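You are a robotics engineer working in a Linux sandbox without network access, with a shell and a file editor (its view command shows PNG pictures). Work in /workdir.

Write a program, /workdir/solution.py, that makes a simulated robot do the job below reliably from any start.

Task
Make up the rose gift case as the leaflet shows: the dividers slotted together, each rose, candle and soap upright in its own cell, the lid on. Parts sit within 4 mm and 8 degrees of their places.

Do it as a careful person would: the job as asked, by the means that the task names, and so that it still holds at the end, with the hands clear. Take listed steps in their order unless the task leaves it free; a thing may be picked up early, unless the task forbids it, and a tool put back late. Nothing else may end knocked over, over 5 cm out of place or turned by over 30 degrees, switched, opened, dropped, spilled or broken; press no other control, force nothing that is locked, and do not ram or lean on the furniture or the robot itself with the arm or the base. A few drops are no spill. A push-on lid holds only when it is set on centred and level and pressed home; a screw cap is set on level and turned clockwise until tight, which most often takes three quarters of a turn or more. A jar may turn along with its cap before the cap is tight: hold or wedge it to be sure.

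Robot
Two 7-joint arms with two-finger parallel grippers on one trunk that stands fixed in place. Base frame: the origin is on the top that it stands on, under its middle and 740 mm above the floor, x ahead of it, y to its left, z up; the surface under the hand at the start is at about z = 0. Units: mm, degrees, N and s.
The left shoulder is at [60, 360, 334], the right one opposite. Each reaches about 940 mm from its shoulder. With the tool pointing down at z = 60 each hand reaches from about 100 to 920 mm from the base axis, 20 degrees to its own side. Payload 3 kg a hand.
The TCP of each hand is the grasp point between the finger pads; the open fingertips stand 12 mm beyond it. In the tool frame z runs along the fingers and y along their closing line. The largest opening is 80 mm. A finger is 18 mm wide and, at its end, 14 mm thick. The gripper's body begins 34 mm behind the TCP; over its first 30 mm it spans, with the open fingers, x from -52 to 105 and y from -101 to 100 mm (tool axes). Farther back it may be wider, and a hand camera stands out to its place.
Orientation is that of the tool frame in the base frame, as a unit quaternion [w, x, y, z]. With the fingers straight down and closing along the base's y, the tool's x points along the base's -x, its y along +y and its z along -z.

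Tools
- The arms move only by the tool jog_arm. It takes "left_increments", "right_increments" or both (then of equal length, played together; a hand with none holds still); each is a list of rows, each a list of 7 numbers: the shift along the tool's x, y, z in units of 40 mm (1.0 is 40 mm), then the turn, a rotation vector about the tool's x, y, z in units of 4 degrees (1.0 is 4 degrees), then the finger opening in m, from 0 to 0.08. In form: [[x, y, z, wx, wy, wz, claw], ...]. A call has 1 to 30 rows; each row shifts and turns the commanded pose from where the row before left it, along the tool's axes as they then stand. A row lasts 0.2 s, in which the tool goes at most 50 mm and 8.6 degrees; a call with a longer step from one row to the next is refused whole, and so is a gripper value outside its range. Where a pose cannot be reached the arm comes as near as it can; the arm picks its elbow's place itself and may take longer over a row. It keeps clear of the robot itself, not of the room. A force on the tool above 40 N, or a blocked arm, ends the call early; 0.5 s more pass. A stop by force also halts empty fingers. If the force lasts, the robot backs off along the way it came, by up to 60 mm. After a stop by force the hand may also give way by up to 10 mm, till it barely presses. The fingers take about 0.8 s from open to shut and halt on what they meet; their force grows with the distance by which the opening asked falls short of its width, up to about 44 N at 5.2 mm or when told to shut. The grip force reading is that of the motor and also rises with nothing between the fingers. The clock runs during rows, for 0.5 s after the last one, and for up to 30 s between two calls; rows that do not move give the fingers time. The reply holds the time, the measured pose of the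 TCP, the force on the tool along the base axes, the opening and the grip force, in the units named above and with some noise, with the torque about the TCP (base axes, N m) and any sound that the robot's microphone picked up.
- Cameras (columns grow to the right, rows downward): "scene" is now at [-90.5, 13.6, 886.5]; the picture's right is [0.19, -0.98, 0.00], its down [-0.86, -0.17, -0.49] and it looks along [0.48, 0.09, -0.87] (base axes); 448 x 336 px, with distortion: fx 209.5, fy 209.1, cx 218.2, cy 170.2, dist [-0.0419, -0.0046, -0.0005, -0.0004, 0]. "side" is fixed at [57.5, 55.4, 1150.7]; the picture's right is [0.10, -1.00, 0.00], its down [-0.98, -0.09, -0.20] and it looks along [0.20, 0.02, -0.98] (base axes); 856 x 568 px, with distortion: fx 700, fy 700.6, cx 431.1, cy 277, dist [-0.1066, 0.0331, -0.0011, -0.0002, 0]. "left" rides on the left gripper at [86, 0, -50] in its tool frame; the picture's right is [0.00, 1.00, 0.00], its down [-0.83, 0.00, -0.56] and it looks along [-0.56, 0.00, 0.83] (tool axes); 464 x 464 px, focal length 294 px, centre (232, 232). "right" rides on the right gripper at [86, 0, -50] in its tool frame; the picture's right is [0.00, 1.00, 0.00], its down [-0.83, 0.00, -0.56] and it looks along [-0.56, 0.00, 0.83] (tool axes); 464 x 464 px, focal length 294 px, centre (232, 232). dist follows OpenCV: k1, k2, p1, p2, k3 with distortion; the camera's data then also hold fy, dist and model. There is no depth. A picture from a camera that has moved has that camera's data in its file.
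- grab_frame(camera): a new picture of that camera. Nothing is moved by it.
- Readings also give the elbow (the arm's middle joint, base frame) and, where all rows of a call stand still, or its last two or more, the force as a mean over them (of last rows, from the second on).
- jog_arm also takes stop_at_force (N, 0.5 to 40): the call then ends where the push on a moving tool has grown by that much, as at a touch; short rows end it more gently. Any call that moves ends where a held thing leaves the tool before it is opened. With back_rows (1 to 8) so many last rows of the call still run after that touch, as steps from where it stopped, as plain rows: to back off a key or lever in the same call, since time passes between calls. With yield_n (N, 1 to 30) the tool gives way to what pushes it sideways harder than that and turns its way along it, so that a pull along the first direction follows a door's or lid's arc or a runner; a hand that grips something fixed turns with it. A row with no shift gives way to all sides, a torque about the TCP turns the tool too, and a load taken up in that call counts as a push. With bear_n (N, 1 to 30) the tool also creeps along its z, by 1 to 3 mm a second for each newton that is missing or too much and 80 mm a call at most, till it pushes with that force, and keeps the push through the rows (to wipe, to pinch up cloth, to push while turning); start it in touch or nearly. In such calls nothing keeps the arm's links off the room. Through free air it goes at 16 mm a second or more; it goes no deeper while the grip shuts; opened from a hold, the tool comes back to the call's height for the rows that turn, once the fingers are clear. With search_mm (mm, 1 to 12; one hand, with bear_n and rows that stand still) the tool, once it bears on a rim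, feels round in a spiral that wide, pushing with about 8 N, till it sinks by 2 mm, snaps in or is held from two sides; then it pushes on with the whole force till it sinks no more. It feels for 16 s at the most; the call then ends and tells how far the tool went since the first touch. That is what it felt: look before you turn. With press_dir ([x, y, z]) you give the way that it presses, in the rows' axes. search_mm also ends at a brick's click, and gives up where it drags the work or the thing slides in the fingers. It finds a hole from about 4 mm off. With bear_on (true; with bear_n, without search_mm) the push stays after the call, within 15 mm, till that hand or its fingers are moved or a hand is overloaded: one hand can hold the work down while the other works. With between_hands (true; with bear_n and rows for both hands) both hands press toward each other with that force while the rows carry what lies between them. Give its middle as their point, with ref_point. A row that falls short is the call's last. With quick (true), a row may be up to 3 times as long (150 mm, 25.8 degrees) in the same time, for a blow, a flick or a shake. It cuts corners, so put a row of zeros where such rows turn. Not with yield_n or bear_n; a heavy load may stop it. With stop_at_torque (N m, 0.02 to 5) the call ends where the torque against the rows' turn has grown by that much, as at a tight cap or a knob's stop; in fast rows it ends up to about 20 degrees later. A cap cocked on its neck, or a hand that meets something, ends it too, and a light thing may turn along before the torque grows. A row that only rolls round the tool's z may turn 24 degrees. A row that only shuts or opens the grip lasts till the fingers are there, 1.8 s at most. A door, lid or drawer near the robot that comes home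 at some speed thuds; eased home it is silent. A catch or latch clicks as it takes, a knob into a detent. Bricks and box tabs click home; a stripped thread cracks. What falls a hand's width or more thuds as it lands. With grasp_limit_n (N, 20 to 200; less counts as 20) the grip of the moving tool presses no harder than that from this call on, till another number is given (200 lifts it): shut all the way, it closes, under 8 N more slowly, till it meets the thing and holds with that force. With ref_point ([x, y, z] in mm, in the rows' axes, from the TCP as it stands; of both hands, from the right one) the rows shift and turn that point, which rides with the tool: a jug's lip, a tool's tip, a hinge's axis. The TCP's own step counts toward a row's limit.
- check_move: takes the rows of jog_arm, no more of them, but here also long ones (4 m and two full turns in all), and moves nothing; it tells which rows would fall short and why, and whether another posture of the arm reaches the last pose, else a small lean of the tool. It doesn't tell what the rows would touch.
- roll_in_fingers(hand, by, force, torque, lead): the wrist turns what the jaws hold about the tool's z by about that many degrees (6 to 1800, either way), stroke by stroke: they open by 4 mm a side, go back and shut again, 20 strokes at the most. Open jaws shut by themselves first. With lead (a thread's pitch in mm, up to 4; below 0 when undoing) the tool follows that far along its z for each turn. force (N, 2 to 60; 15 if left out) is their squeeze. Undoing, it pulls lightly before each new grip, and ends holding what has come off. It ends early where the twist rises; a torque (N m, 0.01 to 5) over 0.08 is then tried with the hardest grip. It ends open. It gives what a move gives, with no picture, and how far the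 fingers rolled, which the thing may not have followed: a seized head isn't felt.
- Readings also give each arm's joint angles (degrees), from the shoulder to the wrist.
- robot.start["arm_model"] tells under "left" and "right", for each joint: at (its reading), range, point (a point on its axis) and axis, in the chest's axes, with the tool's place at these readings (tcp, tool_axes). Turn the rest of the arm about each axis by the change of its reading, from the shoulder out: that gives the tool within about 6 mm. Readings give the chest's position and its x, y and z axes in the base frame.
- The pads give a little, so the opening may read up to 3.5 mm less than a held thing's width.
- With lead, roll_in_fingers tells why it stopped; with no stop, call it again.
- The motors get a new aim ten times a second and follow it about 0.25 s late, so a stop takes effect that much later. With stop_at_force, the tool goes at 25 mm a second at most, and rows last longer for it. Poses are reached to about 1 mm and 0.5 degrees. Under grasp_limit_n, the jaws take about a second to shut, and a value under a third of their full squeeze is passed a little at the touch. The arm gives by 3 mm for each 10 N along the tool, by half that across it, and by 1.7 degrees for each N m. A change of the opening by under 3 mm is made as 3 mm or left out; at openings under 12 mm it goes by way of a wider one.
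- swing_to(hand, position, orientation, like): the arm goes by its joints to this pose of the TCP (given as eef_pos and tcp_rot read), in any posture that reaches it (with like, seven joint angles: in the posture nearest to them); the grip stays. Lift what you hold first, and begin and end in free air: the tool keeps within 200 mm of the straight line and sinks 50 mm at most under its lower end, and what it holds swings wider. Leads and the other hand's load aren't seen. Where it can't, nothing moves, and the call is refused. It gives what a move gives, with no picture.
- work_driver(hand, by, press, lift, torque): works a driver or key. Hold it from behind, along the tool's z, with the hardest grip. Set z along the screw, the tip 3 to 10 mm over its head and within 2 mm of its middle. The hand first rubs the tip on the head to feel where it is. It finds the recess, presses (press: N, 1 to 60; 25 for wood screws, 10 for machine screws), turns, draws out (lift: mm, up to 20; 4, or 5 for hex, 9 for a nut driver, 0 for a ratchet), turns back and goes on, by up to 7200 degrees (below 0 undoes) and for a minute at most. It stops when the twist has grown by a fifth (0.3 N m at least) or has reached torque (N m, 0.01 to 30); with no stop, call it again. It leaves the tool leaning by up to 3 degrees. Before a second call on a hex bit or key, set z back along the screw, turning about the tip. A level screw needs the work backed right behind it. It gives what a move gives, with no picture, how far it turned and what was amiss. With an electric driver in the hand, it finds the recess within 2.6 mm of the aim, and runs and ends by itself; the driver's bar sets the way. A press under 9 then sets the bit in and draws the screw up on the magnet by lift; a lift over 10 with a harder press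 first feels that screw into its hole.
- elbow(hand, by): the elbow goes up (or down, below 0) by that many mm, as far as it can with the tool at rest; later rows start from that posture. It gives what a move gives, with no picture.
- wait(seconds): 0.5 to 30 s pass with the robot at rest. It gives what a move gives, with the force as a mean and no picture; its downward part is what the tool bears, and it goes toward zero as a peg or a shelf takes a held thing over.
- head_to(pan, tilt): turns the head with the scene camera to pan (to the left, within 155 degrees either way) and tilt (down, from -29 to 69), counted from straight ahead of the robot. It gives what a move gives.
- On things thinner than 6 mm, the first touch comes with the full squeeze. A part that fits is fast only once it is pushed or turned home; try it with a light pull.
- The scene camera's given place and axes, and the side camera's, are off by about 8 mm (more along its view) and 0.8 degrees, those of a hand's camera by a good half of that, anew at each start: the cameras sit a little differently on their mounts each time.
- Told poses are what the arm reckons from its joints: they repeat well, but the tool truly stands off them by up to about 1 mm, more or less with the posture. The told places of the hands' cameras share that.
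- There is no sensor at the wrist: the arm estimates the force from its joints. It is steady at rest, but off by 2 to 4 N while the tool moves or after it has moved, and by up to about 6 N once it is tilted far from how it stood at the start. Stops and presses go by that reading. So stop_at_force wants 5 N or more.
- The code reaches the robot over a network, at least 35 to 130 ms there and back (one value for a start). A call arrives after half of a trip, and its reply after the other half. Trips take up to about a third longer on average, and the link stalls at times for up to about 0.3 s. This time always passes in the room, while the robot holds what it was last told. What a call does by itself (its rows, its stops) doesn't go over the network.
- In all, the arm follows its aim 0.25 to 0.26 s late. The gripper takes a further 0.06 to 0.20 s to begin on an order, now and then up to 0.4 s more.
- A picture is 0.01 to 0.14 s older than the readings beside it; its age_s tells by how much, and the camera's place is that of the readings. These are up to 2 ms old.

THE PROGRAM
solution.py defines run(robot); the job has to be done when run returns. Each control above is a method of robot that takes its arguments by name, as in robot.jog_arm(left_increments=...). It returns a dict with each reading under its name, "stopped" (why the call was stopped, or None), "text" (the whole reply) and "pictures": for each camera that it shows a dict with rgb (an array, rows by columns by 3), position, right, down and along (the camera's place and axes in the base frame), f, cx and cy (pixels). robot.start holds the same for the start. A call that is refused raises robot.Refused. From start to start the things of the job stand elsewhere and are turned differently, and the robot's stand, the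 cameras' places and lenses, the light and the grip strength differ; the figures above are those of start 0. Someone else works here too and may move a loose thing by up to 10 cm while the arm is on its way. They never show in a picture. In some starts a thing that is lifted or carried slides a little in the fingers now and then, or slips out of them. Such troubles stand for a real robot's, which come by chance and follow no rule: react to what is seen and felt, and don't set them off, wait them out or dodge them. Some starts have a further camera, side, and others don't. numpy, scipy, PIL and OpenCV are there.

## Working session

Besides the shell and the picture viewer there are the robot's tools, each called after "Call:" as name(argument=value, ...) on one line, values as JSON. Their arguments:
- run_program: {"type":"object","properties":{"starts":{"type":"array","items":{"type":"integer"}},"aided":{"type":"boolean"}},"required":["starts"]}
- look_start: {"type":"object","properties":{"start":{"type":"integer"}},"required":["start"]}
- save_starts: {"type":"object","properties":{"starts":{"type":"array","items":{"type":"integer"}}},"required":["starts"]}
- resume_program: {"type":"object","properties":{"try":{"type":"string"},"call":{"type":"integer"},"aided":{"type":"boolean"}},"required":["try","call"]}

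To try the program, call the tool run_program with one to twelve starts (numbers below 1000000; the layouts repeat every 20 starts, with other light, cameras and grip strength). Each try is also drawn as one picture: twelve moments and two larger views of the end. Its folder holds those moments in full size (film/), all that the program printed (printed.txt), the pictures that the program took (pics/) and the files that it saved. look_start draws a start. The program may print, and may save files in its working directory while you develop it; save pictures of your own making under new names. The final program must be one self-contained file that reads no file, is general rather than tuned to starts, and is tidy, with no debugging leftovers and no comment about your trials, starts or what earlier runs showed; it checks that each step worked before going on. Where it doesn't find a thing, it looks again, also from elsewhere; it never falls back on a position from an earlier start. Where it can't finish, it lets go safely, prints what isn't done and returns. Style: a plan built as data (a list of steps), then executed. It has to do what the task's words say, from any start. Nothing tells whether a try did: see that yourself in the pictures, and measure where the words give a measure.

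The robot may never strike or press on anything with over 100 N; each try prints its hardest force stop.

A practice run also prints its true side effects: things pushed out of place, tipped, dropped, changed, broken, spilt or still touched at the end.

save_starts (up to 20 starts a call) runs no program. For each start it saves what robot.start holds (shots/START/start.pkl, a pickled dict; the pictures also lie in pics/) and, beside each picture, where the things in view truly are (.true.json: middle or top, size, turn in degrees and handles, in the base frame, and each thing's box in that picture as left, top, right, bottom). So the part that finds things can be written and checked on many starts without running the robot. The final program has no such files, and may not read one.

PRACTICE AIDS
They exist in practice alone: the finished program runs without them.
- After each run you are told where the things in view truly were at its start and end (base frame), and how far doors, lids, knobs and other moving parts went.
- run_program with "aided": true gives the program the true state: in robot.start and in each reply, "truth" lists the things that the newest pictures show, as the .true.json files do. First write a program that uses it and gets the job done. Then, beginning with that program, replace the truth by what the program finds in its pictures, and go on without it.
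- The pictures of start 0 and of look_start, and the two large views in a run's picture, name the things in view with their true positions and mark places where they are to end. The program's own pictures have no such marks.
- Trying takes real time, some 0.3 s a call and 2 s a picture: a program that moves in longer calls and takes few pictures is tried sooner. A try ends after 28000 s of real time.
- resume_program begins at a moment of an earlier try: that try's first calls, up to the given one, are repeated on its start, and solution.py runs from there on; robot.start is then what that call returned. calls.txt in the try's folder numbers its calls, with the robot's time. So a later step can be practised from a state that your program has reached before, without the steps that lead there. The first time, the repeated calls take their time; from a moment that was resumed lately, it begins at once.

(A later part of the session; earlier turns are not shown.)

```bash
cd /workdir && cat src/e_scene.py && cat src/z_dev.py && cat ed.py
```

```text
# ---------------------------------------------------------------- what is known of the table

FEET = [np.vstack([circle_points(radius, z, 12) for z in (0, 330)]) + (x, y, 0)
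        for x, y, radius in ((35, 360, 110), (35, -360, 110), (0, 0, 70))]


def at_rest(frame):
    """A round part's frame, set straight on the ground if it nearly is."""
    if tilt_of(frame) > 11:
        return frame
    x, y, z = carry(frame, (WAIST + 5) * UP)
    return pose([x, y, ground_near(z - WAIST - 5)])


class Scene:
    """The things on the table as they were last seen, and the looks that keep them up to date."""

    def __init__(self):
        self.things = []
        self.room = np.array([(-400.0, -640.0, 0.0), (690.0, 640.0, 2000.0)])
        self.chart = Chart(5.0)
        self.mat = np.zeros(self.chart.places.shape[:2], np.float32)
        self.wood = self.mat.copy()
        self.views = []  # the last pictures of loose things
        self.last_seen = {}  # for each kind, where a thing of it last went missing

    def all(self, *kinds):
        return [thing for thing in self.things if thing.kind in kinds]

    def one(self, kind):
        return next(iter(self.all(kind)), None)

    def loose(self, *kinds):
        return [thing for thing in self.all(*kinds) if thing.step is None]

    def fallen(self):
        return [thing for thing in self.things if thing.fallen]

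    def forget(self, thing):
        """Notes that a thing is no longer where it was."""
        self.things = [other for other in self.things if other is not thing]
        self.last_seen[thing.kind] = thing.middle() * (1, 1, 0)

    def put(self, kind, frame):
        """Notes where the only thing of a kind is; what stands in the case goes along with it."""
        thing = self.one(kind)
        if thing is None:
            self.things.append(Thing(kind, frame))
            return
        if frame[:3, 0] @ thing.frame[:3, 0] < 0:
            frame = frame @ pose(rot=turn(2, 180))
        if kind == 'case':
            for each in [other for other in self.things if other is not thing and self.in_case(other.middle())]:
                each.frame = frame @ inverse(thing.frame) @ each.frame
        thing.frame = frame

    def in_case(self, point):
        """Whether a point is in the case or over it."""
        return (np.abs(carry(inverse(self.one('case').frame), point)[:2]) < CASE_FOOT).all()

    def clutter(self, *without):
        """Everything but some things; while the table is unknown, all the room that things may take up."""
        points = [thing.points() for thing in self.things if thing not in without]
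        points.append(np.insert(self.chart.places[::2, ::2][self.mat[::2, ::2] > 0.5], 2, MAT_TOP, axis=1))
        if not self.one('leaflet'):
            points += [surface_points('leaflet') + (480, y, 0) for y in (-200, 200)]
        if not self.one('case') or not self.wood.any():
            points.append(sheet_points((220, 700), KNOB_TOP + MAT_TOP, 25) + (400, 0, 0))
        return Clutter(np.vstack(points), self.room)

    def solids(self, *kinds):
        return [solid for thing in self.all(*kinds) for solid in thing.solids()]

    def screens(self, kind):
        """The solids that may hide a round part or be mistaken for it; the case's floor can shine like a pale one."""
        if 'white' in BODY_TINTS[kind]:
            return [self.one('case').points()] + self.solids('lid', 'leaflet') + FEET
        return self.solids('case', 'leaflet') + [thing.points() for thing in self.all(*DIVIDERS) if thing.step]

    def free_places(self, thing, away_from):
        """Level poses for a thing with room around them, and more toward some points; and how much room each has."""
        chart = self.chart

        def gaps_to(points):
            return cKDTree(points[points[:, 2] < 120, :2]).query(chart.places, distance_upper_bound=150)[0]

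        gaps = gaps_to(np.vstack([other.points() for other in self.things if other is not thing] + FEET))
        free = (gaps > 28) & (gaps_to(away_from) > 40) & (np.abs(chart.places[..., 1]) < self.room[1, 1] - 60)
        usable = (chart.places[..., 0] > 270) & (chart.places[..., 0] < self.room[1, 0] - 160)
        usable &= (np.indices(usable.shape) % 5 == 0).all(0)
        frames, rooms = [], []
        for yaw in [0] if thing.kind in PROFILES else yaw_of(thing.frame) + np.array([0, 45, 90, 135]):
            foot = sheet_points(surface_points(thing.kind).max(0)[:2].clip(10) + 8, 0, 4) @ turn(2, yaw).T
            on_mat, bare = (chart.mean_over(layer, foot) > 0.97
                            for layer in (self.mat, np.float32(self.wood > 0.5) * (1 - self.mat)))
            fit = usable & (chart.mean_over(np.float32(free), foot) > 0.9999) & (on_mat | bare | (thing.kind == 'lid'))
            frames.append(pose(np.c_[chart.places[fit], MAT_TOP * on_mat[fit]], turn(2, yaw)))
            rooms.append(chart.mean_over(np.float32(gaps.clip(0, 130)), foot)[fit])
        return np.concatenate(frames), np.concatenate(rooms)

    # ---- looks

    def views_of(self, arm, target, offsets, swerves=repeat(0)):
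        """Pictures of a place from some offsets, as far as the arm gets there."""
        clutter = self.clutter()
        views = [arm.go_look(np.add(target, offset), target, clutter, swerve)
                 for offset, swerve in zip(offsets, swerves)]
        return [view for view in views if view]

    def pair_over(self, arm, target, height, apart, yaw=None):
        """Two pictures of a place from above, some way apart across a direction."""
        views, outward = [], turn(2, bearing(np.subtract(target, arm.chain.shoulder)) if yaw is None else yaw)
        offsets = [outward @ (x * apart, y * apart, height) for x, y in ((0, -0.5), (0, 0.5), (0.7, 0), (-0.7, 0))]
        offsets[:2] = sorted(offsets[:2], key=lambda offset: norm(target + offset - arm.tool[:3, 3]))
        while offsets and len(views) < 2:
            views += self.views_of(arm, target, [offsets.pop(0)])
        if len(views) < 2:
            raise Trouble(f'the {arm.name} hand cannot look at {np.round(target)}')
        return views

    def survey(self, arm, height=440):
        """Pictures of an arm's half of the table."""
        return [view for y in (450, 240, 30) for view in self.views_of(arm, (350, arm.side * y, 0), [(30, 0, height)])]

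    def calibrate(self, arm, survey):
        """Finds the case, and by it how the camera truly sits on the hand."""
        arm.cast = colour_cast(survey)
        rough = spot_case(survey)
        for height in (400, 480, 440):
            views = self.views_of(arm, rough[:3, 3] + CASE_TOP * UP,
                                  [(20, 0, 330), (30, 0, 200), (-10, -75, 215), (-75, 0, 165), (-10, 75, 215)],
                                  [0, 0, 90, 0, -90])
            guesses = arm.random.normal(0, [4, 4, 9, 0.3, 0.3, 0.3], (20 * (len(views) > 2), 6))
            for frame, arm.lens in filter(None, (fit_lens(views, guess) for guess in guesses)):
                self.put('case', frame)
                views[0].refresh()
                arm.lens = refine_lens(views)
                for view in survey:
                    view.refresh()
                return
            rough = spot_case(self.survey(arm, height)[1:])
        raise Trouble('the case is not to be seen')

    def track_case(self, views, hidden=()):
        """Updates the case's place by some pictures and aligns them to it; returns whether they show it."""
        frames = [refit_case(view, self.one('case').frame, list(hidden) + self.solids(*PROFILES)) for view in views]
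        if any(frame is None for frame in frames):
            return False
        self.put('case', pose(carry(frames[-1], CASE_TOP * UP) * (1, 1, 0), turn(2, yaw_of(frames[-1]))))
        for view, frame in zip(views, frames):
            view.align(frame, self.one('case').frame)
        return True

    def find_case(self, arm):
        """Looks for the case from above, where it was and farther off."""
        for height in (280, 430):
            views = self.pair_over(arm, self.one('case').frame[:3, 3], height, 110)
            frame, fit = best_fit([fit_level(views, CASE_MARKS, guess, [20, 20, 10], (12, 8, 4, 2, 2))
                                   for guess in both_ways(spot_case(views))])
            if fit.shares().min() > 0.55 and fit.met.sum() > 130:
                self.put('case', frame)
                return
        raise Trouble('the case is not to be seen')

    def inspect(self, arm, spot, height, apart):
        """Pictures of a spot in the case, each aligned by the rim: two some way apart, or one from straight above."""
        for _ in range(2):
            case = self.one('case').frame
            views = [] if apart else self.views_of(arm, carry(case, spot), [height * UP])
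            views = views or self.pair_over(arm, carry(case, spot), height, apart or 40, yaw_of(case) + 45)
            if self.track_case(views):
                return views
            self.find_case(arm)
        raise Trouble('the case does not stay in sight')

    def look_around(self, arm, target, yaw=None):
        """Looks at a place from above, notes what is there, and returns the loose things seen."""
        self.views = self.pair_over(arm, target, 280, 150, yaw)
        self.note_ground(self.views)
        return self.update(self.views)

    def look_closely(self, arm, thing):
        """Measures how a round part lies or leans."""
        self.views = self.views[-1:] + self.pair_over(arm, thing.middle(), 150, 170)
        layers = [thing.middle() * (1, 1, 0) + sheet_points((8, 8), z + WAIST, 4) for z in (0, MAT_TOP)]
        rating, frame = spot_fallen_round(self.views, thing.kind, layers, self.screens(thing.kind))
        LOG('close rating', rating)
        if rating < 0.6:
            self.forget(thing)
            raise Trouble(f'the {thing.kind} cannot be made out')
        thing.frame = at_rest(frame)

    def look_in_case(self, arm, kind):
        """Looks for a round part that has fallen into the case or onto it."""
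        views, case = self.inspect(arm, CASE_TOP * UP, 230, 0), self.one('case')
        ways = turn(2, arm.random.uniform(0, 120) + np.array([0, 120, 240]))
        views += self.views_of(arm, carry(case.frame, CASE_TOP * UP), ways @ (110, 0, 200))
        alike = [other for other in PROFILES if set(TINTS_OF[other]) & set(TINTS_OF[kind])]
        layers = [carry(case.frame, sheet_points(CASE_RIM, z + WAIST, 8))
                  for z in (CASE_FLOOR, CASE_TOP, CASE_FLOOR + 2 * WAIST)]
        rating, frame = spot_fallen_round(views, kind, layers, self.solids(*alike))
        LOG('in the case', kind, rating, Thing(kind, frame).middle(), tilt_of(frame))
        if rating > 0.65:
            self.things.append(Thing(kind, frame, fallen=True))

    def look_for_divider(self, arm, kind, spot):
        """Looks around a spot for a divider that may have fallen, and then closely at the likeliest one."""
        hidden, yaw = self.solids(*DIVIDERS, 'leaflet'), arm.random.uniform(0, 90)
        views = self.pair_over(arm, spot, 270, 240, yaw) + self.pair_over(arm, spot, 270, 240, yaw + 90)
        rating, frame = spot_fallen_divider(views, kind, hidden)
        LOG('fallen?', kind, rating, Thing(kind, frame).middle(), tilt_of(frame))
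        views += self.pair_over(arm, carry(frame, middle_of(kind)), 170, 220, yaw_of(frame))
        rating, frame = spot_fallen_divider(views, kind, hidden)
        LOG('fallen!', kind, rating, Thing(kind, frame).middle(), tilt_of(frame), frame[2, 0])
        if rating > 0.6:
            thing = Thing(kind, pose([*frame[:2, 3], ground_near(frame[2, 3])], turn(2, yaw_of(frame))))
            astray = norm(Thing(kind, frame).points() - thing.points()).max() > 4.5
            self.things.append(Thing(kind, frame, fallen=True) if astray or self.in_case(thing.middle()) else thing)

    # ---- what pictures tell

    def confirm(self, thing, view):
        """Refines a thing's place by a close picture; returns whether it still is there."""
        kind, frame, views = thing.kind, thing.frame, self.views + [view]
        if kind in DIVIDERS:
            frame, share = refit_divider(view, kind, frame)
            there = share > 0.4
        elif kind == 'lid':
            frame, fit = fit_free(views, 'gold', LID_MARKS, frame, [3, 3, 3, 2, 2, 3], (5, 3, 2))
            LOG('lid', fit.values, fit.shares(), fit.shown.sum(1))
            there = fit.shares()[-1] > 0.3
        else:
            frame, misfit = fit_round(views, kind, thing.middle(), self.screens(kind), frame[:3, 2])
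            LOG('round', frame is not None and (frame[:3, 3] - thing.frame[:3, 3], misfit, body_share([view], kind, frame)))
            there = misfit < 2.5 and body_share([view], kind, frame) > 0.5 and difference(frame, thing.frame)[0] < 5
            frame = there and at_rest(pose(frame[:3, 3], thing.frame[:3, :3]))
        if there:
            thing.frame = frame
        return there

    def measure_placed(self, kind, place, views):
        """The frame of a part that was set at a place in the case, or None if it is not to be seen there."""
        if kind in DIVIDERS:
            return fit_sunk_divider(views, kind, place, self.solids(*PROFILES))
        if kind == 'lid':
            frame, fit = fit_free(views, 'gold', LID_MARKS, place, [6, 6, 10, 6, 6, 4], (12, 8, 4, 3, 2))
            LOG('lid on', (inverse(place) @ frame)[:3, 3], rotation_vector((inverse(place) @ frame)[:3, :3]), fit.shares())
            return frame if fit.shares().min() > 0.4 else None
        return fit_in_cell(views[0], kind, place)

    def note_ground(self, views):
        """Notes where the mats are and where the table top is bare."""
        mat, seen = self.chart.lay(views, lambda view: cv2.medianBlur(view.mask('mat'), 5), MAT_TOP)
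        wood, _ = self.chart.lay(views, lambda view: cv2.medianBlur(view.mask('wood'), 5), 0)
        mat = cv2.morphologyEx(np.float32(mat > 0.5), cv2.MORPH_OPEN, np.ones((3, 3), np.uint8))
        mat = cv2.morphologyEx(mat, cv2.MORPH_CLOSE, np.ones((13, 13), np.uint8))
        self.mat, self.wood = np.where(seen > 0.5, mat, self.mat), np.where(seen > 0.5, wood, self.wood)

    def note_room(self):
        """Lets the arms go as far sideways as the table was seen to reach."""
        wide = np.flatnonzero((self.wood > 0.7).sum(0) > 12)
        ends = self.chart.places[0, wide[[0, -1]], 1]
        self.room[:, 1] = min(ends[0] + 10, self.room[0, 1]), max(ends[1] - 10, self.room[1, 1])

    def note_leaflet(self, views):
        rating, frame = spot_leaflet(views)
        if rating > 0.6:
            self.put('leaflet', frame)

    def update(self, views):
        """Notes the loose things that some pictures show; returns them."""
        return self.note_lid(views) + self.note_dividers(views) + self.note_rounds(views)

    def note_lid(self, views):
        missed = 'lid' in self.last_seen
        if missed:
            frame = fit_lid(views, (MAT_TOP, 24, 40), ((0, 0), (9, 0), (-9, 0), (0, 9), (0, -9)))
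        else:
            frame = fit_lid(views, (MAT_TOP,), ((0, 0),))
        if frame is None:
            return []
        self.put('lid', frame)
        self.one('lid').fallen = missed and (self.in_case(frame[:3, 3])
                                             or carry(frame, corners(LID_SIDES))[:, 2].max() > 16)
        return self.all('lid')

    def note_dividers(self, views):
        if sum(thing.step is not None for thing in self.all(*DIVIDERS)) == 4:
            return []
        found = []
        for rough in spot_edges(views, MAT_TOP, [self.one('case').points()] + self.solids('lid', 'leaflet')):
            if all((np.abs(carry(inverse(other.frame), rough[:3, 3])[:2]) > (150, 15)).any() for other in found):
                found += filter(None, [measure_divider(views, rough)])
        for thing in self.loose(*DIVIDERS):
            fit = fit_level(views, edge_marks(80), thing.frame, [0.1, 3, 1], (4, 2))[1]
            if fit.shown.mean() > 0.8 and fit.met.sum() < 0.3 * fit.shown.sum():
                self.forget(thing)
        return self.replace(found, DIVIDERS)

    def note_rounds(self, views):
        for thing in self.loose(*PROFILES):
            in_sight = [view for view in views if view.shows(thing.points()).all()]
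            if in_sight and body_share(in_sight, thing.kind, thing.frame) < 0.15:
                self.forget(thing)
        found = []
        for tint in ('red rose', 'soap', 'white rose'):
            hidden = self.screens(tint)
            for middle in spot_rounds(views, tint, hidden, self.room):
                kind = pale_kind(views, middle, hidden) if tint == 'white rose' else tint
                known = [thing for thing in self.all(*PROFILES) if norm((thing.middle() - middle)[:2]) < 22]
                in_sight = [view for view in views if view.shows(middle)[0]]
                if self.in_case(middle) or len(in_sight) < 1 + bool(known):
                    continue
                frame, misfit = fit_round(in_sight, kind, middle, hidden)
                if misfit < 2.5 and body_share(in_sight, kind, frame) > 0.25 and not self.in_case(frame[:3, 3]):
                    found.append(Thing(kind, at_rest(frame)))
        return self.replace(found, PROFILES)

    def replace(self, found, kinds):
        """Notes some loose things in place of those of some kinds that were thought to be there."""
        for thing in found:
            for other in self.loose(*kinds):
                if norm(other.middle() - thing.middle()) < 25:
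                    self.things.remove(other)
            self.things.append(thing)
        return [thing for thing in found if thing in self.things]

import pickle, time, traceback, base64, zlib
np.set_printoptions(linewidth=250, suppress=True, precision=1)
_LOG = open('log.txt', 'w'); _DATA = []; _STATES = []; _STATE = dict(n=0, truth=None, t=0, call=0)
def LOG(*a):
    print(*[round(float(x), 2) if isinstance(x, (float, np.floating)) else x for x in a], file=_LOG, flush=True)
def SNAP(arm, tag):
    _STATE['tag'] = tag; return arm.look()
class Spy:
    def __init__(s, r): s._r = r; s.start = r.start; s.Refused = r.Refused
    def __getattr__(s, n):
        f = getattr(s._r, n)
        def g(**k):
            try: o = f(**k)
            except Exception as e:
                LOG('  ##', n, 'REFUSED', e); raise
            _STATE['call'] += 1
            h = k.get('hand') or ('left' if 'left_increments' in k else 'right')
            if o.get('truth'): _STATE['truth'] = o['truth']
            if n == 'check_move':
                if 'short' in o['text']: LOG('  ##', n, o['text'][:150])
            elif n not in ('grab_frame', 'wait'):
                LOG('  ##', _STATE['call'], n[:5], h[0], o['time_s'], np.array(o[h + '_eef_pos']), np.round(o[h + '_joint angles']).astype(int), len(k.get(h + '_increments', [])), 'F', np.array(o[h + '_force']), 'w', o[h + '_width'], o['stopped'] or '', o['text'][o['text'].find('sound'):][:60] if 'sound' in o['text'] else '')
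            return o
        return g
def _plain(t): return (t.kind, t.frame.copy(), t.step and (t.step.kind, t.step.cell), t.fallen)
_look = Arm.look
def look(self):
    _STATE['truth'] = None
    v = _look(self); tag = _STATE.pop('tag', None) or '/'.join(f.name for f in traceback.extract_stack()[-7:-1] if f.name not in ('run', 'views_of', 'go_look', '<listcomp>', 'tries', 'work', 'attempt_'))
    job = _STATE['job']; v.number = len(_DATA)
    _DATA.append(dict(tag=tag, hand=self.name, pic=v.picture, tool=v.tool, width=v.width, lens=self.lens.copy(), cast=self.cast.copy(), truth=_STATE['truth'],
                      things=[_plain(t) for t in job.scene.things], held=job.held and (job.held.kind, job.hold.copy())))
    LOG('  pic', v.number, tag)
    return v
Arm.look = look
_vinit = View.__init__
def vinit(self, picture, arm): self.picture = picture; _vinit(self, picture, arm)
View.__init__ = vinit
_ARM = ('neighbour', 'load', 'lens', 'cast', 'aim', 'opening', 'tool', 'posture', 'width')
def _dump(job):
    s = job.scene
    return dict(call=_STATE['call'], pic=len(_DATA), things=[_plain(t) for t in s.things], room=s.room.copy(), mat=s.mat.astype('f2'), wood=s.wood.astype('f2'),
                arms=[{k: np.copy(getattr(a, k)) for k in _ARM} for a in job.arms], arm=job.arms.index(job.arm), last_seen=dict(s.last_seen), done=[(t.kind, t.cell) for t in job.done], dropped=set(job.doubted), failures=job.failures,
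                held=job.held and _plain(job.held), hold=job.hold, start={k: v for k, v in job.robot.start.items() if k not in ('pictures', 'truth', 'text')})
def _restore(job, d):
    s = job.scene; mk = lambda t: Thing(t[0], t[1], t[2] and Step(*t[2]), *t[3:])
    s.things = [mk(t) for t in d['things']]; s.room = d['room']; s.mat = d['mat'].astype('f4'); s.wood = d['wood'].astype('f4')
    for a, e in zip(job.arms, d['arms']):
        for k in _ARM: setattr(a, k, e[k] if e[k].ndim else float(e[k]))
    job.arm = job.arms[d['arm']]; s.last_seen = d.get('last_seen', {}); job.done = {Step(*t) for t in d['done']} if 'done' in d else {t.step for t in s.things if t.step}; job.doubted = d.get('dropped', set()); job.failures = d.get('failures', 0); job.held = d['held'] and mk(d['held']); job.hold = d['hold']
def MARK(job, tag=''):
    _STATES.append(_dump(job)); LOG('  state', len(_STATES) - 1, 'call', _STATE['call'], tag)
_attempt = Job.attempt
def attempt_(self, step): MARK(self); return _attempt(self, step)
Job.attempt = attempt_
RESUME = None
_jinit = Job.__init__
def jinit(self, robot):
    _STATE['job'] = self
    if RESUME:
        d = pickle.loads(zlib.decompress(base64.b64decode(RESUME))); robot.start = d['start']; _STATE['call'] = d['call']
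    _jinit(self, robot)
    if RESUME: _restore(self, d); self.prepare = lambda: None
Job.__init__ = jinit
MAIN = run
def run(robot):
    t0 = time.process_time(); spy = Spy(robot)
    try: MAIN(spy)
    except BaseException:
        LOG(traceback.format_exc()); print(traceback.format_exc()[-600:])
    finally:
        LOG('cpu', time.process_time() - t0)
        for d in _DATA:
            p = dict(d['pic']); p['rgb'] = cv2.imencode('.png', np.asarray(p['rgb']))[1]; d['pic'] = p
        pickle.dump(dict(data=_DATA, states=_STATES, start={k: v for k, v in spy.start.items() if k != 'pictures'}), open('data.pkl', 'wb'))
def edit(path, pairs):
    s=open(path).read()
    for a,b in pairs:
        if isinstance(a,tuple):
            assert s.count(a[0])==1,(path,a[0],s.count(a[0]))
            i=s.index(a[0]);j=s.index(a[1],i) if a[1] else len(s);s=s[:i]+b+s[j:]
        else:
            assert s.count(a)==1,(path,a,s.count(a))
            s=s.replace(a,b)
    open(path,'w').write(s)
```

```bash
cd /workdir && sed -n 316,424p src/f_job.py
```

```text
        for arm in self.arms:
            fitting.sort(key=lambda pick: 0.06 * abs(arm.swerve(pick.way[1])) - pick.score)
            enough, liking = len(ranked) + 3, 6 * (arm is self.arm) + 4 * self.jitter()
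            for pick in arm.rank(fitting, clutter, count=20):
                onward = arm.rank_onward(pick.posture, places(arm, pick.hold), clutter)
                if onward:
                    ranked.append((pick.score + 0.5 * onward[0].score + liking, arm, pick))
                if len(ranked) == enough:
                    break
        LOG('choose', len(fitting), [(a.name[0], round(s)) for s, a, _ in ranked])
        return [(arm, pick) for _, arm, pick in top_rated(ranked)]

    def take(self, things, places):
        """Picks one of some things up; returns False if neither hand can get at any of them."""
        for arm, pick in self.choose(things, places):
            thing = pick.thing
            LOG('hold', arm.name, thing.kind, thing.middle(), pick.hold[:3, 3], tilt_of(pick.hold), yaw_of(pick.hold), pick.posture)
            self.use(arm).grip(handling_of(thing).opening)
            if arm.reach(pick.way, self.scene.clutter()):
                there = thing.fallen or thing.step or self.scene.confirm(thing, arm.look())
                self.scene.forget(thing)
                self.done.discard(thing.step)
                if not there:
                    self.doubted.add(thing.kind)
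                    raise Trouble(f'the {thing.kind} is not where it was')
                self.grasp(thing, toward(thing.frame @ pick.hold))
                return True
        return False

    def grasp(self, thing, way):
        """Goes in along a way, shuts the fingers on a thing and lifts it."""
        arm, handling = self.arm, handling_of(thing)
        arm.move(between(*way, 0.05))
        if arm.feel(way[1][:3, 3] - arm.aim[:3, 3], 10, speed=25) > 3:
            arm.move(way[0])
            raise Trouble(f'the fingers met something on their way to the {thing.kind}')
        if is_flat(thing):
            arm.feel(FINGERTIP * arm.tool[:3, 2], 6, speed=8)
        elif thing.fallen and is_lying(thing):
            arm.feel(-3.5 * UP, 6, speed=8)
        else:
            arm.settle(way[1], 0.8)
        arm.grip(0, grasp_limit_n=handling.force)
        LOG('gripped', arm.width)
        if not self.grips(arm, thing):
            arm.grip(handling.opening)
            arm.move(way[0])
            raise Trouble(f'the fingers did not shut on the {thing.kind}')
        if thing.kind in DIVIDERS and not thing.fallen and thing.frame[2, 3] > MAT_TOP / 2:
            self.scene.things.append(Thing('holder', thing.frame))
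        self.note_hold(thing, squared(inverse(thing.frame) @ arm.tool, thing.kind))
        arm.move(shifted(arm.aim, 12 * UP), speed=40)
        arm.move(shifted(arm.aim, 50 * UP))
        self.check_grip()

    @staticmethod
    def grips(arm, thing):
        least, most = handling_of(thing).widths
        return least < arm.width < most

    def check_grip(self):
        if not self.grips(self.arm, self.held):
            raise Lost(f'the {self.held.kind} has slipped out')

    def note_hold(self, thing, hold):
        self.held, self.hold = thing, hold
        self.arm.load = boxes_around(carry(inverse(hold), surface_points(thing.kind))) if thing else NO_BOXES

    def in_hand(self):
        """The held thing where it now is."""
        return Thing(self.held.kind, self.arm.tool @ inverse(self.hold))

    # ---- putting down

    def places(self, step):
        """A function that gives the ways to set a part, held somehow, at its place in the case."""
        scene = self.scene
        case, clutter = scene.one('case'), scene.clutter(*scene.all(*DIVIDERS) * (step.kind in PROFILES))

        def ways(arm, hold):
            spins = (0, 180)
            if step.kind in PROFILES:
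                spins = [side * bearing(CELL) + flip - bearing(-hold[:3, 0]) for side in (1, -1) for flip in spins]
            options = [Option(0, over(step.tool(case, hold, spin)), spin=spin) for spin in spins]
            return clutter.let_through(options, HANDLING[step.kind].opening, 0.5)

        return ways

    def spare_places(self, thing, tilts=(0,), away_from=NO_POINTS):
        """As `places`, but for a free spot and for each of some tilts in turn; see `resting`."""
        frames, rooms = self.scene.free_places(thing, away_from)
        spins = pose(rot=turn(2, np.arange(0, 360, 45 if thing.kind in PROFILES else 180)))
        clutter, noise = self.scene.clutter(thing), self.random.normal(0, 2.5, len(frames))
        nearness = -0.03 * norm(frames[:, :3, 3] - thing.middle())

        def ways(arm, hold):
            options = []
            for tilt in tilts:
                scores = nearness + (0.15 if tilt else 0.03) * rooms - tilt
                tools = frames[:, None] @ (spins @ resting(thing.kind, hold, tilt) @ hold)
                wrists = (tools @ (0, 0, -WRIST_TO_TCP, 1))[..., :2] - arm.chain.shoulder[:2]
                costs = 0.04 * np.abs(norm(wrists) - 480) - (scores + noise)[:, None]
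                options += [Option(scores[k], over(tools[k, spin]))
                            for k, spin in zip(*np.unravel_index(np.argsort(costs, None)[:160], costs.shape))]
            return clutter.let_through(options, handling_of(thing).opening + 8, 4)

        return ways

    def carry_to(self, places):
```

```bash
cd /workdir && cat src/b_motion.py
```

```text
# ---------------------------------------------------------------- moving an arm

ROW_SECONDS, ROW_SHIFT, ROW_TURN, ROWS_A_CALL = 0.2, 40.0, 4.0, 30
NO_POINTS, NO_BALLS, NO_BOXES = np.zeros((0, 3)), np.zeros((0, 4)), np.zeros((0, 2, 3))


class Stopped(Trouble):
    """The robot ended a move early."""


class Touched(Stopped):
    """The robot ended a move at a force."""


class Lost(Stopped):
    """What the hand held has slipped out of it."""


@dataclass
class Option:
    """One way to do something: poses to pass in straight moves, and how good that is."""
    score: float
    way: list
    thing: object = None  # what is picked up there,
    hold: np.ndarray = None  # the tool's pose in that thing's frame,
    spin: float = 0.0  # and by how much the thing is turned on its place
    posture: np.ndarray = None


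def best_first(options):
    return sorted(options, key=lambda option: -option.score)


class Clutter:
    """What an arm has to keep clear of: some points, and the sides of the box that it has to stay in."""

    def __init__(self, points, room):
        self.points, self.room = points, room
        self.tree = cKDTree(points)

    def gaps_to_room(self, points):
        return np.minimum(points - self.room[0], self.room[1] - points).min(-1)

    def gap_to_boxes(self, tool, boxes, enough=30.0):
        ends = carry(tool, box_corners(boxes))
        near = self.points[((self.points > ends.min(0) - enough) & (self.points < ends.max(0) + enough)).all(1)]
        return box_gaps(boxes, carry(inverse(tool), near)).min(initial=min(enough, self.gaps_to_room(ends).min()))

    def let_through(self, options, opening, gap):
        """Those options that leave the hand a gap, the best first; more room counts in their favour."""
        boxes, passed = np.vstack([HAND_BOXES, finger_boxes(opening)]), []
        for option in options:
            room = min(self.gap_to_boxes(tool, boxes) for tool in option.way)
            if room >= gap:
                passed.append(replace(option, score=option.score + 2 * min(room, 10)))
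        return best_first(passed)

    def gaps_to_balls(self, middles, radii):
        gaps = np.minimum(self.gaps_to_room(middles), self.tree.query(middles, distance_upper_bound=130)[0])
        return (gaps - radii).min(-1)


class Arm:
    """One arm with its hand: what it last read, where it is told to be, and how it gets elsewhere."""

    def __init__(self, robot, name):
        self.robot, self.name = robot, name
        self.chain = Chain(robot.start['arm_model'][name], robot.start['chest position'])
        self.side = np.sign(self.chain.shoulder[1])
        self.neighbour = NO_BALLS  # the other arm, where it rests
        self.load = NO_BOXES
        self.lens, self.cast = np.zeros(6), np.zeros(2)
        self.random = np.random.default_rng(0)
        self.read(robot.start)
        self.aim, self.opening = self.tool, min(self.width, 80.0)

    def read(self, reply):
        w, x, y, z = reply[self.name + '_tcp_rot']
        self.tool = pose(reply[self.name + '_eef_pos'], Rotation.from_quat([x, y, z, w]).as_matrix())
        self.posture = np.array(reply[self.name + '_joint angles'], float)
        self.width = reply[self.name + '_width']
        self.force = np.array(reply[self.name + '_force'], float)

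    def take_in(self, reply):
        """Reads the reply to a move, and raises if the move was cut short."""
        self.read(reply)
        why = reply['stopped']
        if why:
            self.aim = self.tool
            kind = Lost if 'left the' in why else Touched if 'force' in why or 'touch' in why else Stopped
            raise kind(f'the {self.name} arm {why}')

    def look(self):
        """A picture from the hand's camera, once the arm has come to rest."""
        self.read(self.robot.wait(seconds=0.5))
        return View(self.robot.grab_frame(camera=self.name)['pictures'][self.name], self)

    def boxes(self, opening=None):
        return np.vstack([HAND_BOXES, finger_boxes(self.width if opening is None else opening), self.load])

    def body(self):
        """The whole arm as balls, for the other one to keep clear of."""
        links = as_balls(self.chain.balls(*self.chain.frames(self.posture))[0], BALL_RADIUS)
        hand = [(0, -65, -75), (0, 0, -75), (0, 65, -75), (75, 0, -75), (0, -30, -20), (0, 30, -20)]
        return np.vstack([links, as_balls(carry(self.tool, hand), 55)])

    # ---- clearance

    def own_gaps(self, postures, clutter):
        """For each posture, the least gap of the links from anything and of the hand from the robot."""
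        rots, origins = self.chain.frames(postures)
        middles = self.chain.balls(rots, origins)
        inner, outer, moving = BALL_LINK <= 2, BALL_LINK >= 5, BALL_LINK >= 2
        gaps = (norm(middles[:, inner, None] - middles[:, None, outer])
                - BALL_RADIUS[inner, None] - BALL_RADIUS[outer]).min((1, 2))
        foreign = np.vstack([self.neighbour, MAST])
        gaps = np.minimum(gaps, (norm(middles[:, moving, None] - foreign[:, :3])
                                 - BALL_RADIUS[moving, None] - foreign[:, 3]).min((1, 2)) - 10)
        gaps = np.minimum(gaps, clutter.gaps_to_balls(middles[:, moving], BALL_RADIUS[moving]) - 5)
        foreign = np.vstack([foreign, COLUMNS])
        around = np.concatenate([middles[:, inner], np.tile(foreign[:, :3], (len(middles), 1, 1))], 1)
        local = np.einsum('nbi,nij->nbj', around - origins[:, -1:], rots[:, -1])
        hand = box_gaps(np.vstack([HAND_BOXES[1:], finger_boxes(80)[[0, 3]], self.load]), local)
        gaps = np.minimum(gaps, (hand - np.r_[BALL_RADIUS[inner], foreign[:, 3]]).min(1))
        forearm = np.einsum('nbi,nij->nbj', middles[:, BALL_LINK == 5] - origins[:, -1:], rots[:, -1])
        return np.minimum(gaps, (box_gaps(HAND_BOXES[2:4], forearm) - BALL_RADIUS[BALL_LINK == 5]).min(1) + 15)

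    def ease(self, postures, clutter):
        """How comfortable each posture is, by its gaps and by the room left in the joints; under 0 is unfit."""
        gaps, room = self.own_gaps(postures, clutter), self.chain.room_in_joints(postures)
        return np.minimum(np.minimum(gaps, 45), 3 * (room - 2))

    def is_clear(self, postures, clutter, margin):
        """Whether a way keeps a margin; near its ends it need not be wider than it is there."""
        own = self.own_gaps(postures, clutter)
        if own.min() < min(10, own[0] - 2, own[-1] - 2):
            return False
        rots, origins = self.chain.frames(postures)
        boxes = self.boxes()
        gaps = np.array([clutter.gap_to_boxes(pose(origin, rot), boxes)
                         for origin, rot in zip(origins[:, -1], rots[:, -1])])
        return gaps.min() >= min(margin, gaps[0] - 2, gaps[-1] - 2)

    # ---- straight moves

    def rows(self, goals, speed, turn_speed=38.0):
        """Rows of jog_arm from the present aim through some poses, slowing down at the last."""
        rows, at = [], self.aim
        for goal in goals:
            distance, angle = difference(at, goal)
            count = int(np.ceil(max(distance / speed, angle / turn_speed) / ROW_SECONDS + 1e-6))
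            shares = list(np.arange(1, count + 1) / count)
            if goal is goals[-1] and max(distance / 10, angle / 3) > count:
                shares.insert(-1, 1 - 0.2 / count)
            origin = at
            for share in shares:
                to = between(origin, goal, share)
                step = inverse(at) @ to
                rows.append([*step[:3, 3] / ROW_SHIFT, *rotation_vector(step[:3, :3]) / ROW_TURN,
                             self.opening / 1000])
                at = to
        return [[float(value) for value in row] for row in rows]

    def jog(self, rows, **options):
        for first in range(0, len(rows), ROWS_A_CALL):
            reply = self.robot.jog_arm(**{self.name + '_increments': rows[first:first + ROWS_A_CALL]}, **options)
            self.take_in(reply)

    def move(self, *goals, speed=120.0, **options):
        """Takes the tool through some poses in straight lines."""
        self.jog(self.rows(goals, speed), **options)
        distance, angle = difference(self.tool, goals[-1])
        self.aim = goals[-1]
        if distance > 6 or angle > 3:
            self.aim = self.tool
            raise Trouble(f'the {self.name} arm fell short by {distance:.0f} mm and {angle:.0f} degrees')

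    def settle(self, goal, within=0.45):
        """Corrects the aim until the tool stands at a pose as exactly as it will."""
        for _ in range(3):
            distance, angle = difference(self.tool, goal)
            if distance < within and angle < within / 2:
                break
            self.move(goal @ inverse(self.tool) @ self.aim, speed=40.0)

    def feel(self, by, force, speed=20.0):
        """Shifts the tool until it touches something; returns how much of the way was left."""
        goal = shifted(self.tool, by)
        try:
            self.move(shifted(self.aim, by), speed=speed, stop_at_force=force)
        except Touched:
            return (goal[:3, 3] - self.tool[:3, 3]) @ unit(by)
        return 0.0

    def can_move(self, *goals):
        rows = self.rows(goals, speed=2000.0, turn_speed=400.0)
        reply = self.robot.check_move(**{self.name + '_increments': rows})
        return 'fall short' not in reply['text']

    def grip(self, opening, **options):
        self.opening = float(np.clip(opening, 0, 80))
        self.jog([[0.0] * 6 + [self.opening / 1000]] * 2, **options)

    def trace(self, posture, goals):
        """The postures that straight moves through some poses would pass, or None."""
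        tools, at = [], self.chain.tool(posture)
        for goal in goals:
            distance, angle = difference(at, goal)
            count = int(max(distance / 25, angle / 8)) + 1
            tools += [between(at, goal, (k + 1) / count) for k in range(count)]
            at = goal
        return self.chain.follow(posture, tools)

    # ---- swings

    def joint_line(self, start, end):
        return np.linspace(start, end, int(np.abs(end - start).max() / 4) + 2)

    def route(self, goal, clutter, margin):
        """Postures to pass on the way to a posture, or None."""
        start = self.posture

        def clear(*stops):
            line = np.vstack([self.joint_line(a, b) for a, b in zip(stops, stops[1:])])
            return self.is_clear(line, clutter, margin)

        if clear(start, goal):
            return [goal]
        lifted = []
        for posture in (start, goal):
            way = self.trace(posture, [shifted(self.chain.tool(posture), 90 * UP)])
            lifted.append(posture if way is None else way[-1])
        if clear(start, *lifted, goal):
            return lifted + [goal]
        for spread in np.repeat([10, 20, 35, 50], 25):
            via = (lifted[0] + lifted[1]) / 2 + self.random.normal(0, spread, 7)
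            via = np.clip(via, self.chain.low + 10, self.chain.high - 10)
            if self.own_gaps(via, clutter)[0] > 25 and self.chain.tool(via)[2, 3] > 120:
                for stops in ([via], [lifted[0], via, lifted[1]]):
                    if clear(start, *stops, goal):
                        return stops + [goal]
        return None

    def swing(self, stops):
        """Goes through some postures, in pieces short enough to leave the robot no other way to choose.

        Returns whether the robot took them all."""
        for stop in stops:
            line = self.joint_line(self.posture, stop)
            points = self.chain.frames(line)[1][:, -1]
            first = 0
            while first < len(line) - 1 and np.abs(line[-1] - line[first]).max() > 1:
                last = first + 1
                while last < len(line) - 1 and last - first < 40 and self.is_direct(points[first:last + 2]):
                    last += 1
                while not self.swing_once(line[last]):
                    last = (first + last) // 2
                    if last == first:
                        return False
                first = last
        return True

    @staticmethod
    def is_direct(points):
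        chord = np.linspace(points[0], points[-1], len(points))
        return norm(points - chord).max() < 130 and points[:, 2].min() > chord[:, 2].min() - 25

    def swing_once(self, posture):
        goal = self.chain.tool(posture)
        x, y, z, w = Rotation.from_matrix(goal[:3, :3]).as_quat()
        try:
            reply = self.robot.swing_to(hand=self.name, position=goal[:3, 3].tolist(), like=posture.tolist(),
                                        orientation=[float(w), float(x), float(y), float(z)])
        except self.robot.Refused:
            LOG('  ## from', self.posture.round(), self.tool[:3, 3].round(), 'to', posture.round(), goal[:3, 3].round())
            return False
        self.take_in(reply)
        self.aim = self.tool
        return True

    # ---- getting somewhere

    def stances(self, way, clutter):
        """Postures at the first of some poses from which straight moves get through the rest.

        Returns pairs of a score and a posture, the best first."""
        postures = self.chain.postures(way[-1])
        if not len(postures):
            return []
        ease = self.ease(postures, clutter)
        change = np.abs(postures - self.posture) @ [1, 1, 1, 1, 1, 1, 0.4]
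        scores = np.where(ease > 0, ease - 0.03 * change - 0.04 * np.abs(postures[:, [2, 4]]).sum(1), -np.inf)
        found, tried = [], []
        for k in np.argsort(-scores):
            if len(tried) == 4 or not np.isfinite(scores[k]):
                break
            if any(np.abs(postures[k] - other).max() < 25 for other in tried):
                continue
            tried.append(postures[k])
            back = self.trace(postures[k], way[::-1])
            least = -1 if back is None else self.ease(back, clutter).min()
            if least > 0:
                found.append((scores[k] + min(least - ease[k], 0) - max(20 - least, 0), back[-1]))
        return sorted(found, key=lambda pair: -pair[0])

    def glides(self, posture, way, clutter, margin):
        """Clear routes in straight moves from a posture to a way and through it: their ease and their stops."""
        here, goal = self.chain.tool(posture), way[0]
        heights = max(here[2, 3], goal[2, 3]) + np.array([0, 30, 70])
        leads = [[]] + [[shifted(end, (z - end[2, 3]) * UP) for end in (here, goal)] for z in heights]
        leads.append([self.clear_of_shoulder(between(here, goal, 0.5), heights[1])])
        present = self.ease(posture[None], clutter)[0]
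        for lead in leads:
            there = self.trace(posture, lead + [goal])
            rest = None if there is None else self.trace(there[-1], way)
            if rest is not None and self.is_clear(np.vstack([posture, there]), clutter, margin):
                on_the_way, at_the_end = self.ease(there, clutter).min(), self.ease(rest, clutter).min()
                yield at_the_end if on_the_way > present - 3 else min(on_the_way, at_the_end), lead

    def clear_of_shoulder(self, tool, z):
        """A pose moved to a height, and outward to where the arm is not folded."""
        outward = (tool[:3, 3] - self.chain.shoulder) * (1, 1, 0)
        return shifted(tool, unit(outward) * max(380 - norm(outward), 0) + (z - tool[2, 3]) * UP)

    def glide(self, way, clutter, margin, least):
        """Goes to the first pose of a way in straight moves, if that leaves the arm fit for the rest."""
        for ease, lead in self.glides(self.posture, way, clutter, margin):
            if ease >= least and self.can_move(*lead, *way):
                self.move(*lead, way[0], speed=130 if len(self.load) else 200)
                return True
        return False

    def reach(self, way, clutter, margin=15.0):
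        """Goes to the first of some poses, in a posture from which the rest can follow in straight moves.

        Returns whether it found a way there."""
        for unfold in (True, False):
            distance, angle = difference(self.aim, way[0])
            if len(self.load) or distance < 250 and angle < 50:
                if self.glide(way, clutter, margin, least=5 if len(self.load) else 18):
                    return True
            for _, posture in self.stances(way, clutter):
                stops = self.route(posture, clutter, margin)
                if stops and self.swing(stops) and (len(way) == 1 or self.can_move(*way)):
                    return True
            if self.glide(way, clutter, margin, least=1):
                return True
            if not (unfold and self.glide([self.clear_of_shoulder(self.aim, self.aim[2, 3] + 60)], clutter, 5, -10)):
                return False

    def reach_any(self, options, clutter):
        """Goes to the start of the first option that it finds a way to, and returns that option."""
        for option in options:
            if self.reach(option.way, clutter):
                return option
        raise Trouble(f'the {self.name} arm finds no way')

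    def swerve(self, tool):
        """By how much a pose has the camera face away from straight out."""
        return wrap(bearing(-tool[:3, 0]) - bearing(tool[:3, 3] - self.chain.shoulder))

    def rank(self, options, clutter, count=5):
        """The first few of some options that the arm can follow, scored anew, with the postures to begin in."""
        ranked = []
        for option in options:
            stances = self.stances(option.way, clutter)
            if stances:
                ranked.append(replace(option, score=option.score + stances[0][0], posture=stances[0][1]))
            if len(ranked) == count:
                break
        return best_first(ranked)

    def rank_onward(self, posture, options, clutter, count=4):
        """As `rank`, but favouring what straight moves from a posture lead to."""
        ranked = []
        for option in self.rank(options, clutter, count):
            ease = next(self.glides(posture, option.way, clutter, 10), (-1,))[0]
            ranked.append(replace(option, score=option.score + (ease if ease > 5 else -40)))
        return best_first(ranked)

    def go_look(self, eye, target, clutter, swerve):
        """A picture of a place from some point, with the hand turned about `swerve` from straight out; or None."""
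        ahead = bearing(np.subtract(target, self.chain.shoulder)) + swerve
        options = [Option(-0.2 * abs(off) - 0.05 * abs(wrap(ahead + off - bearing(-self.tool[:3, 0]))),
                          [facing(eye, target, ahead + off)]) for off in range(-180, 180, 30)]
        for option in self.rank(clutter.let_through(options, self.width, 18), clutter, count=3):
            if self.reach(option.way, clutter):
                return self.look()
        return None
```

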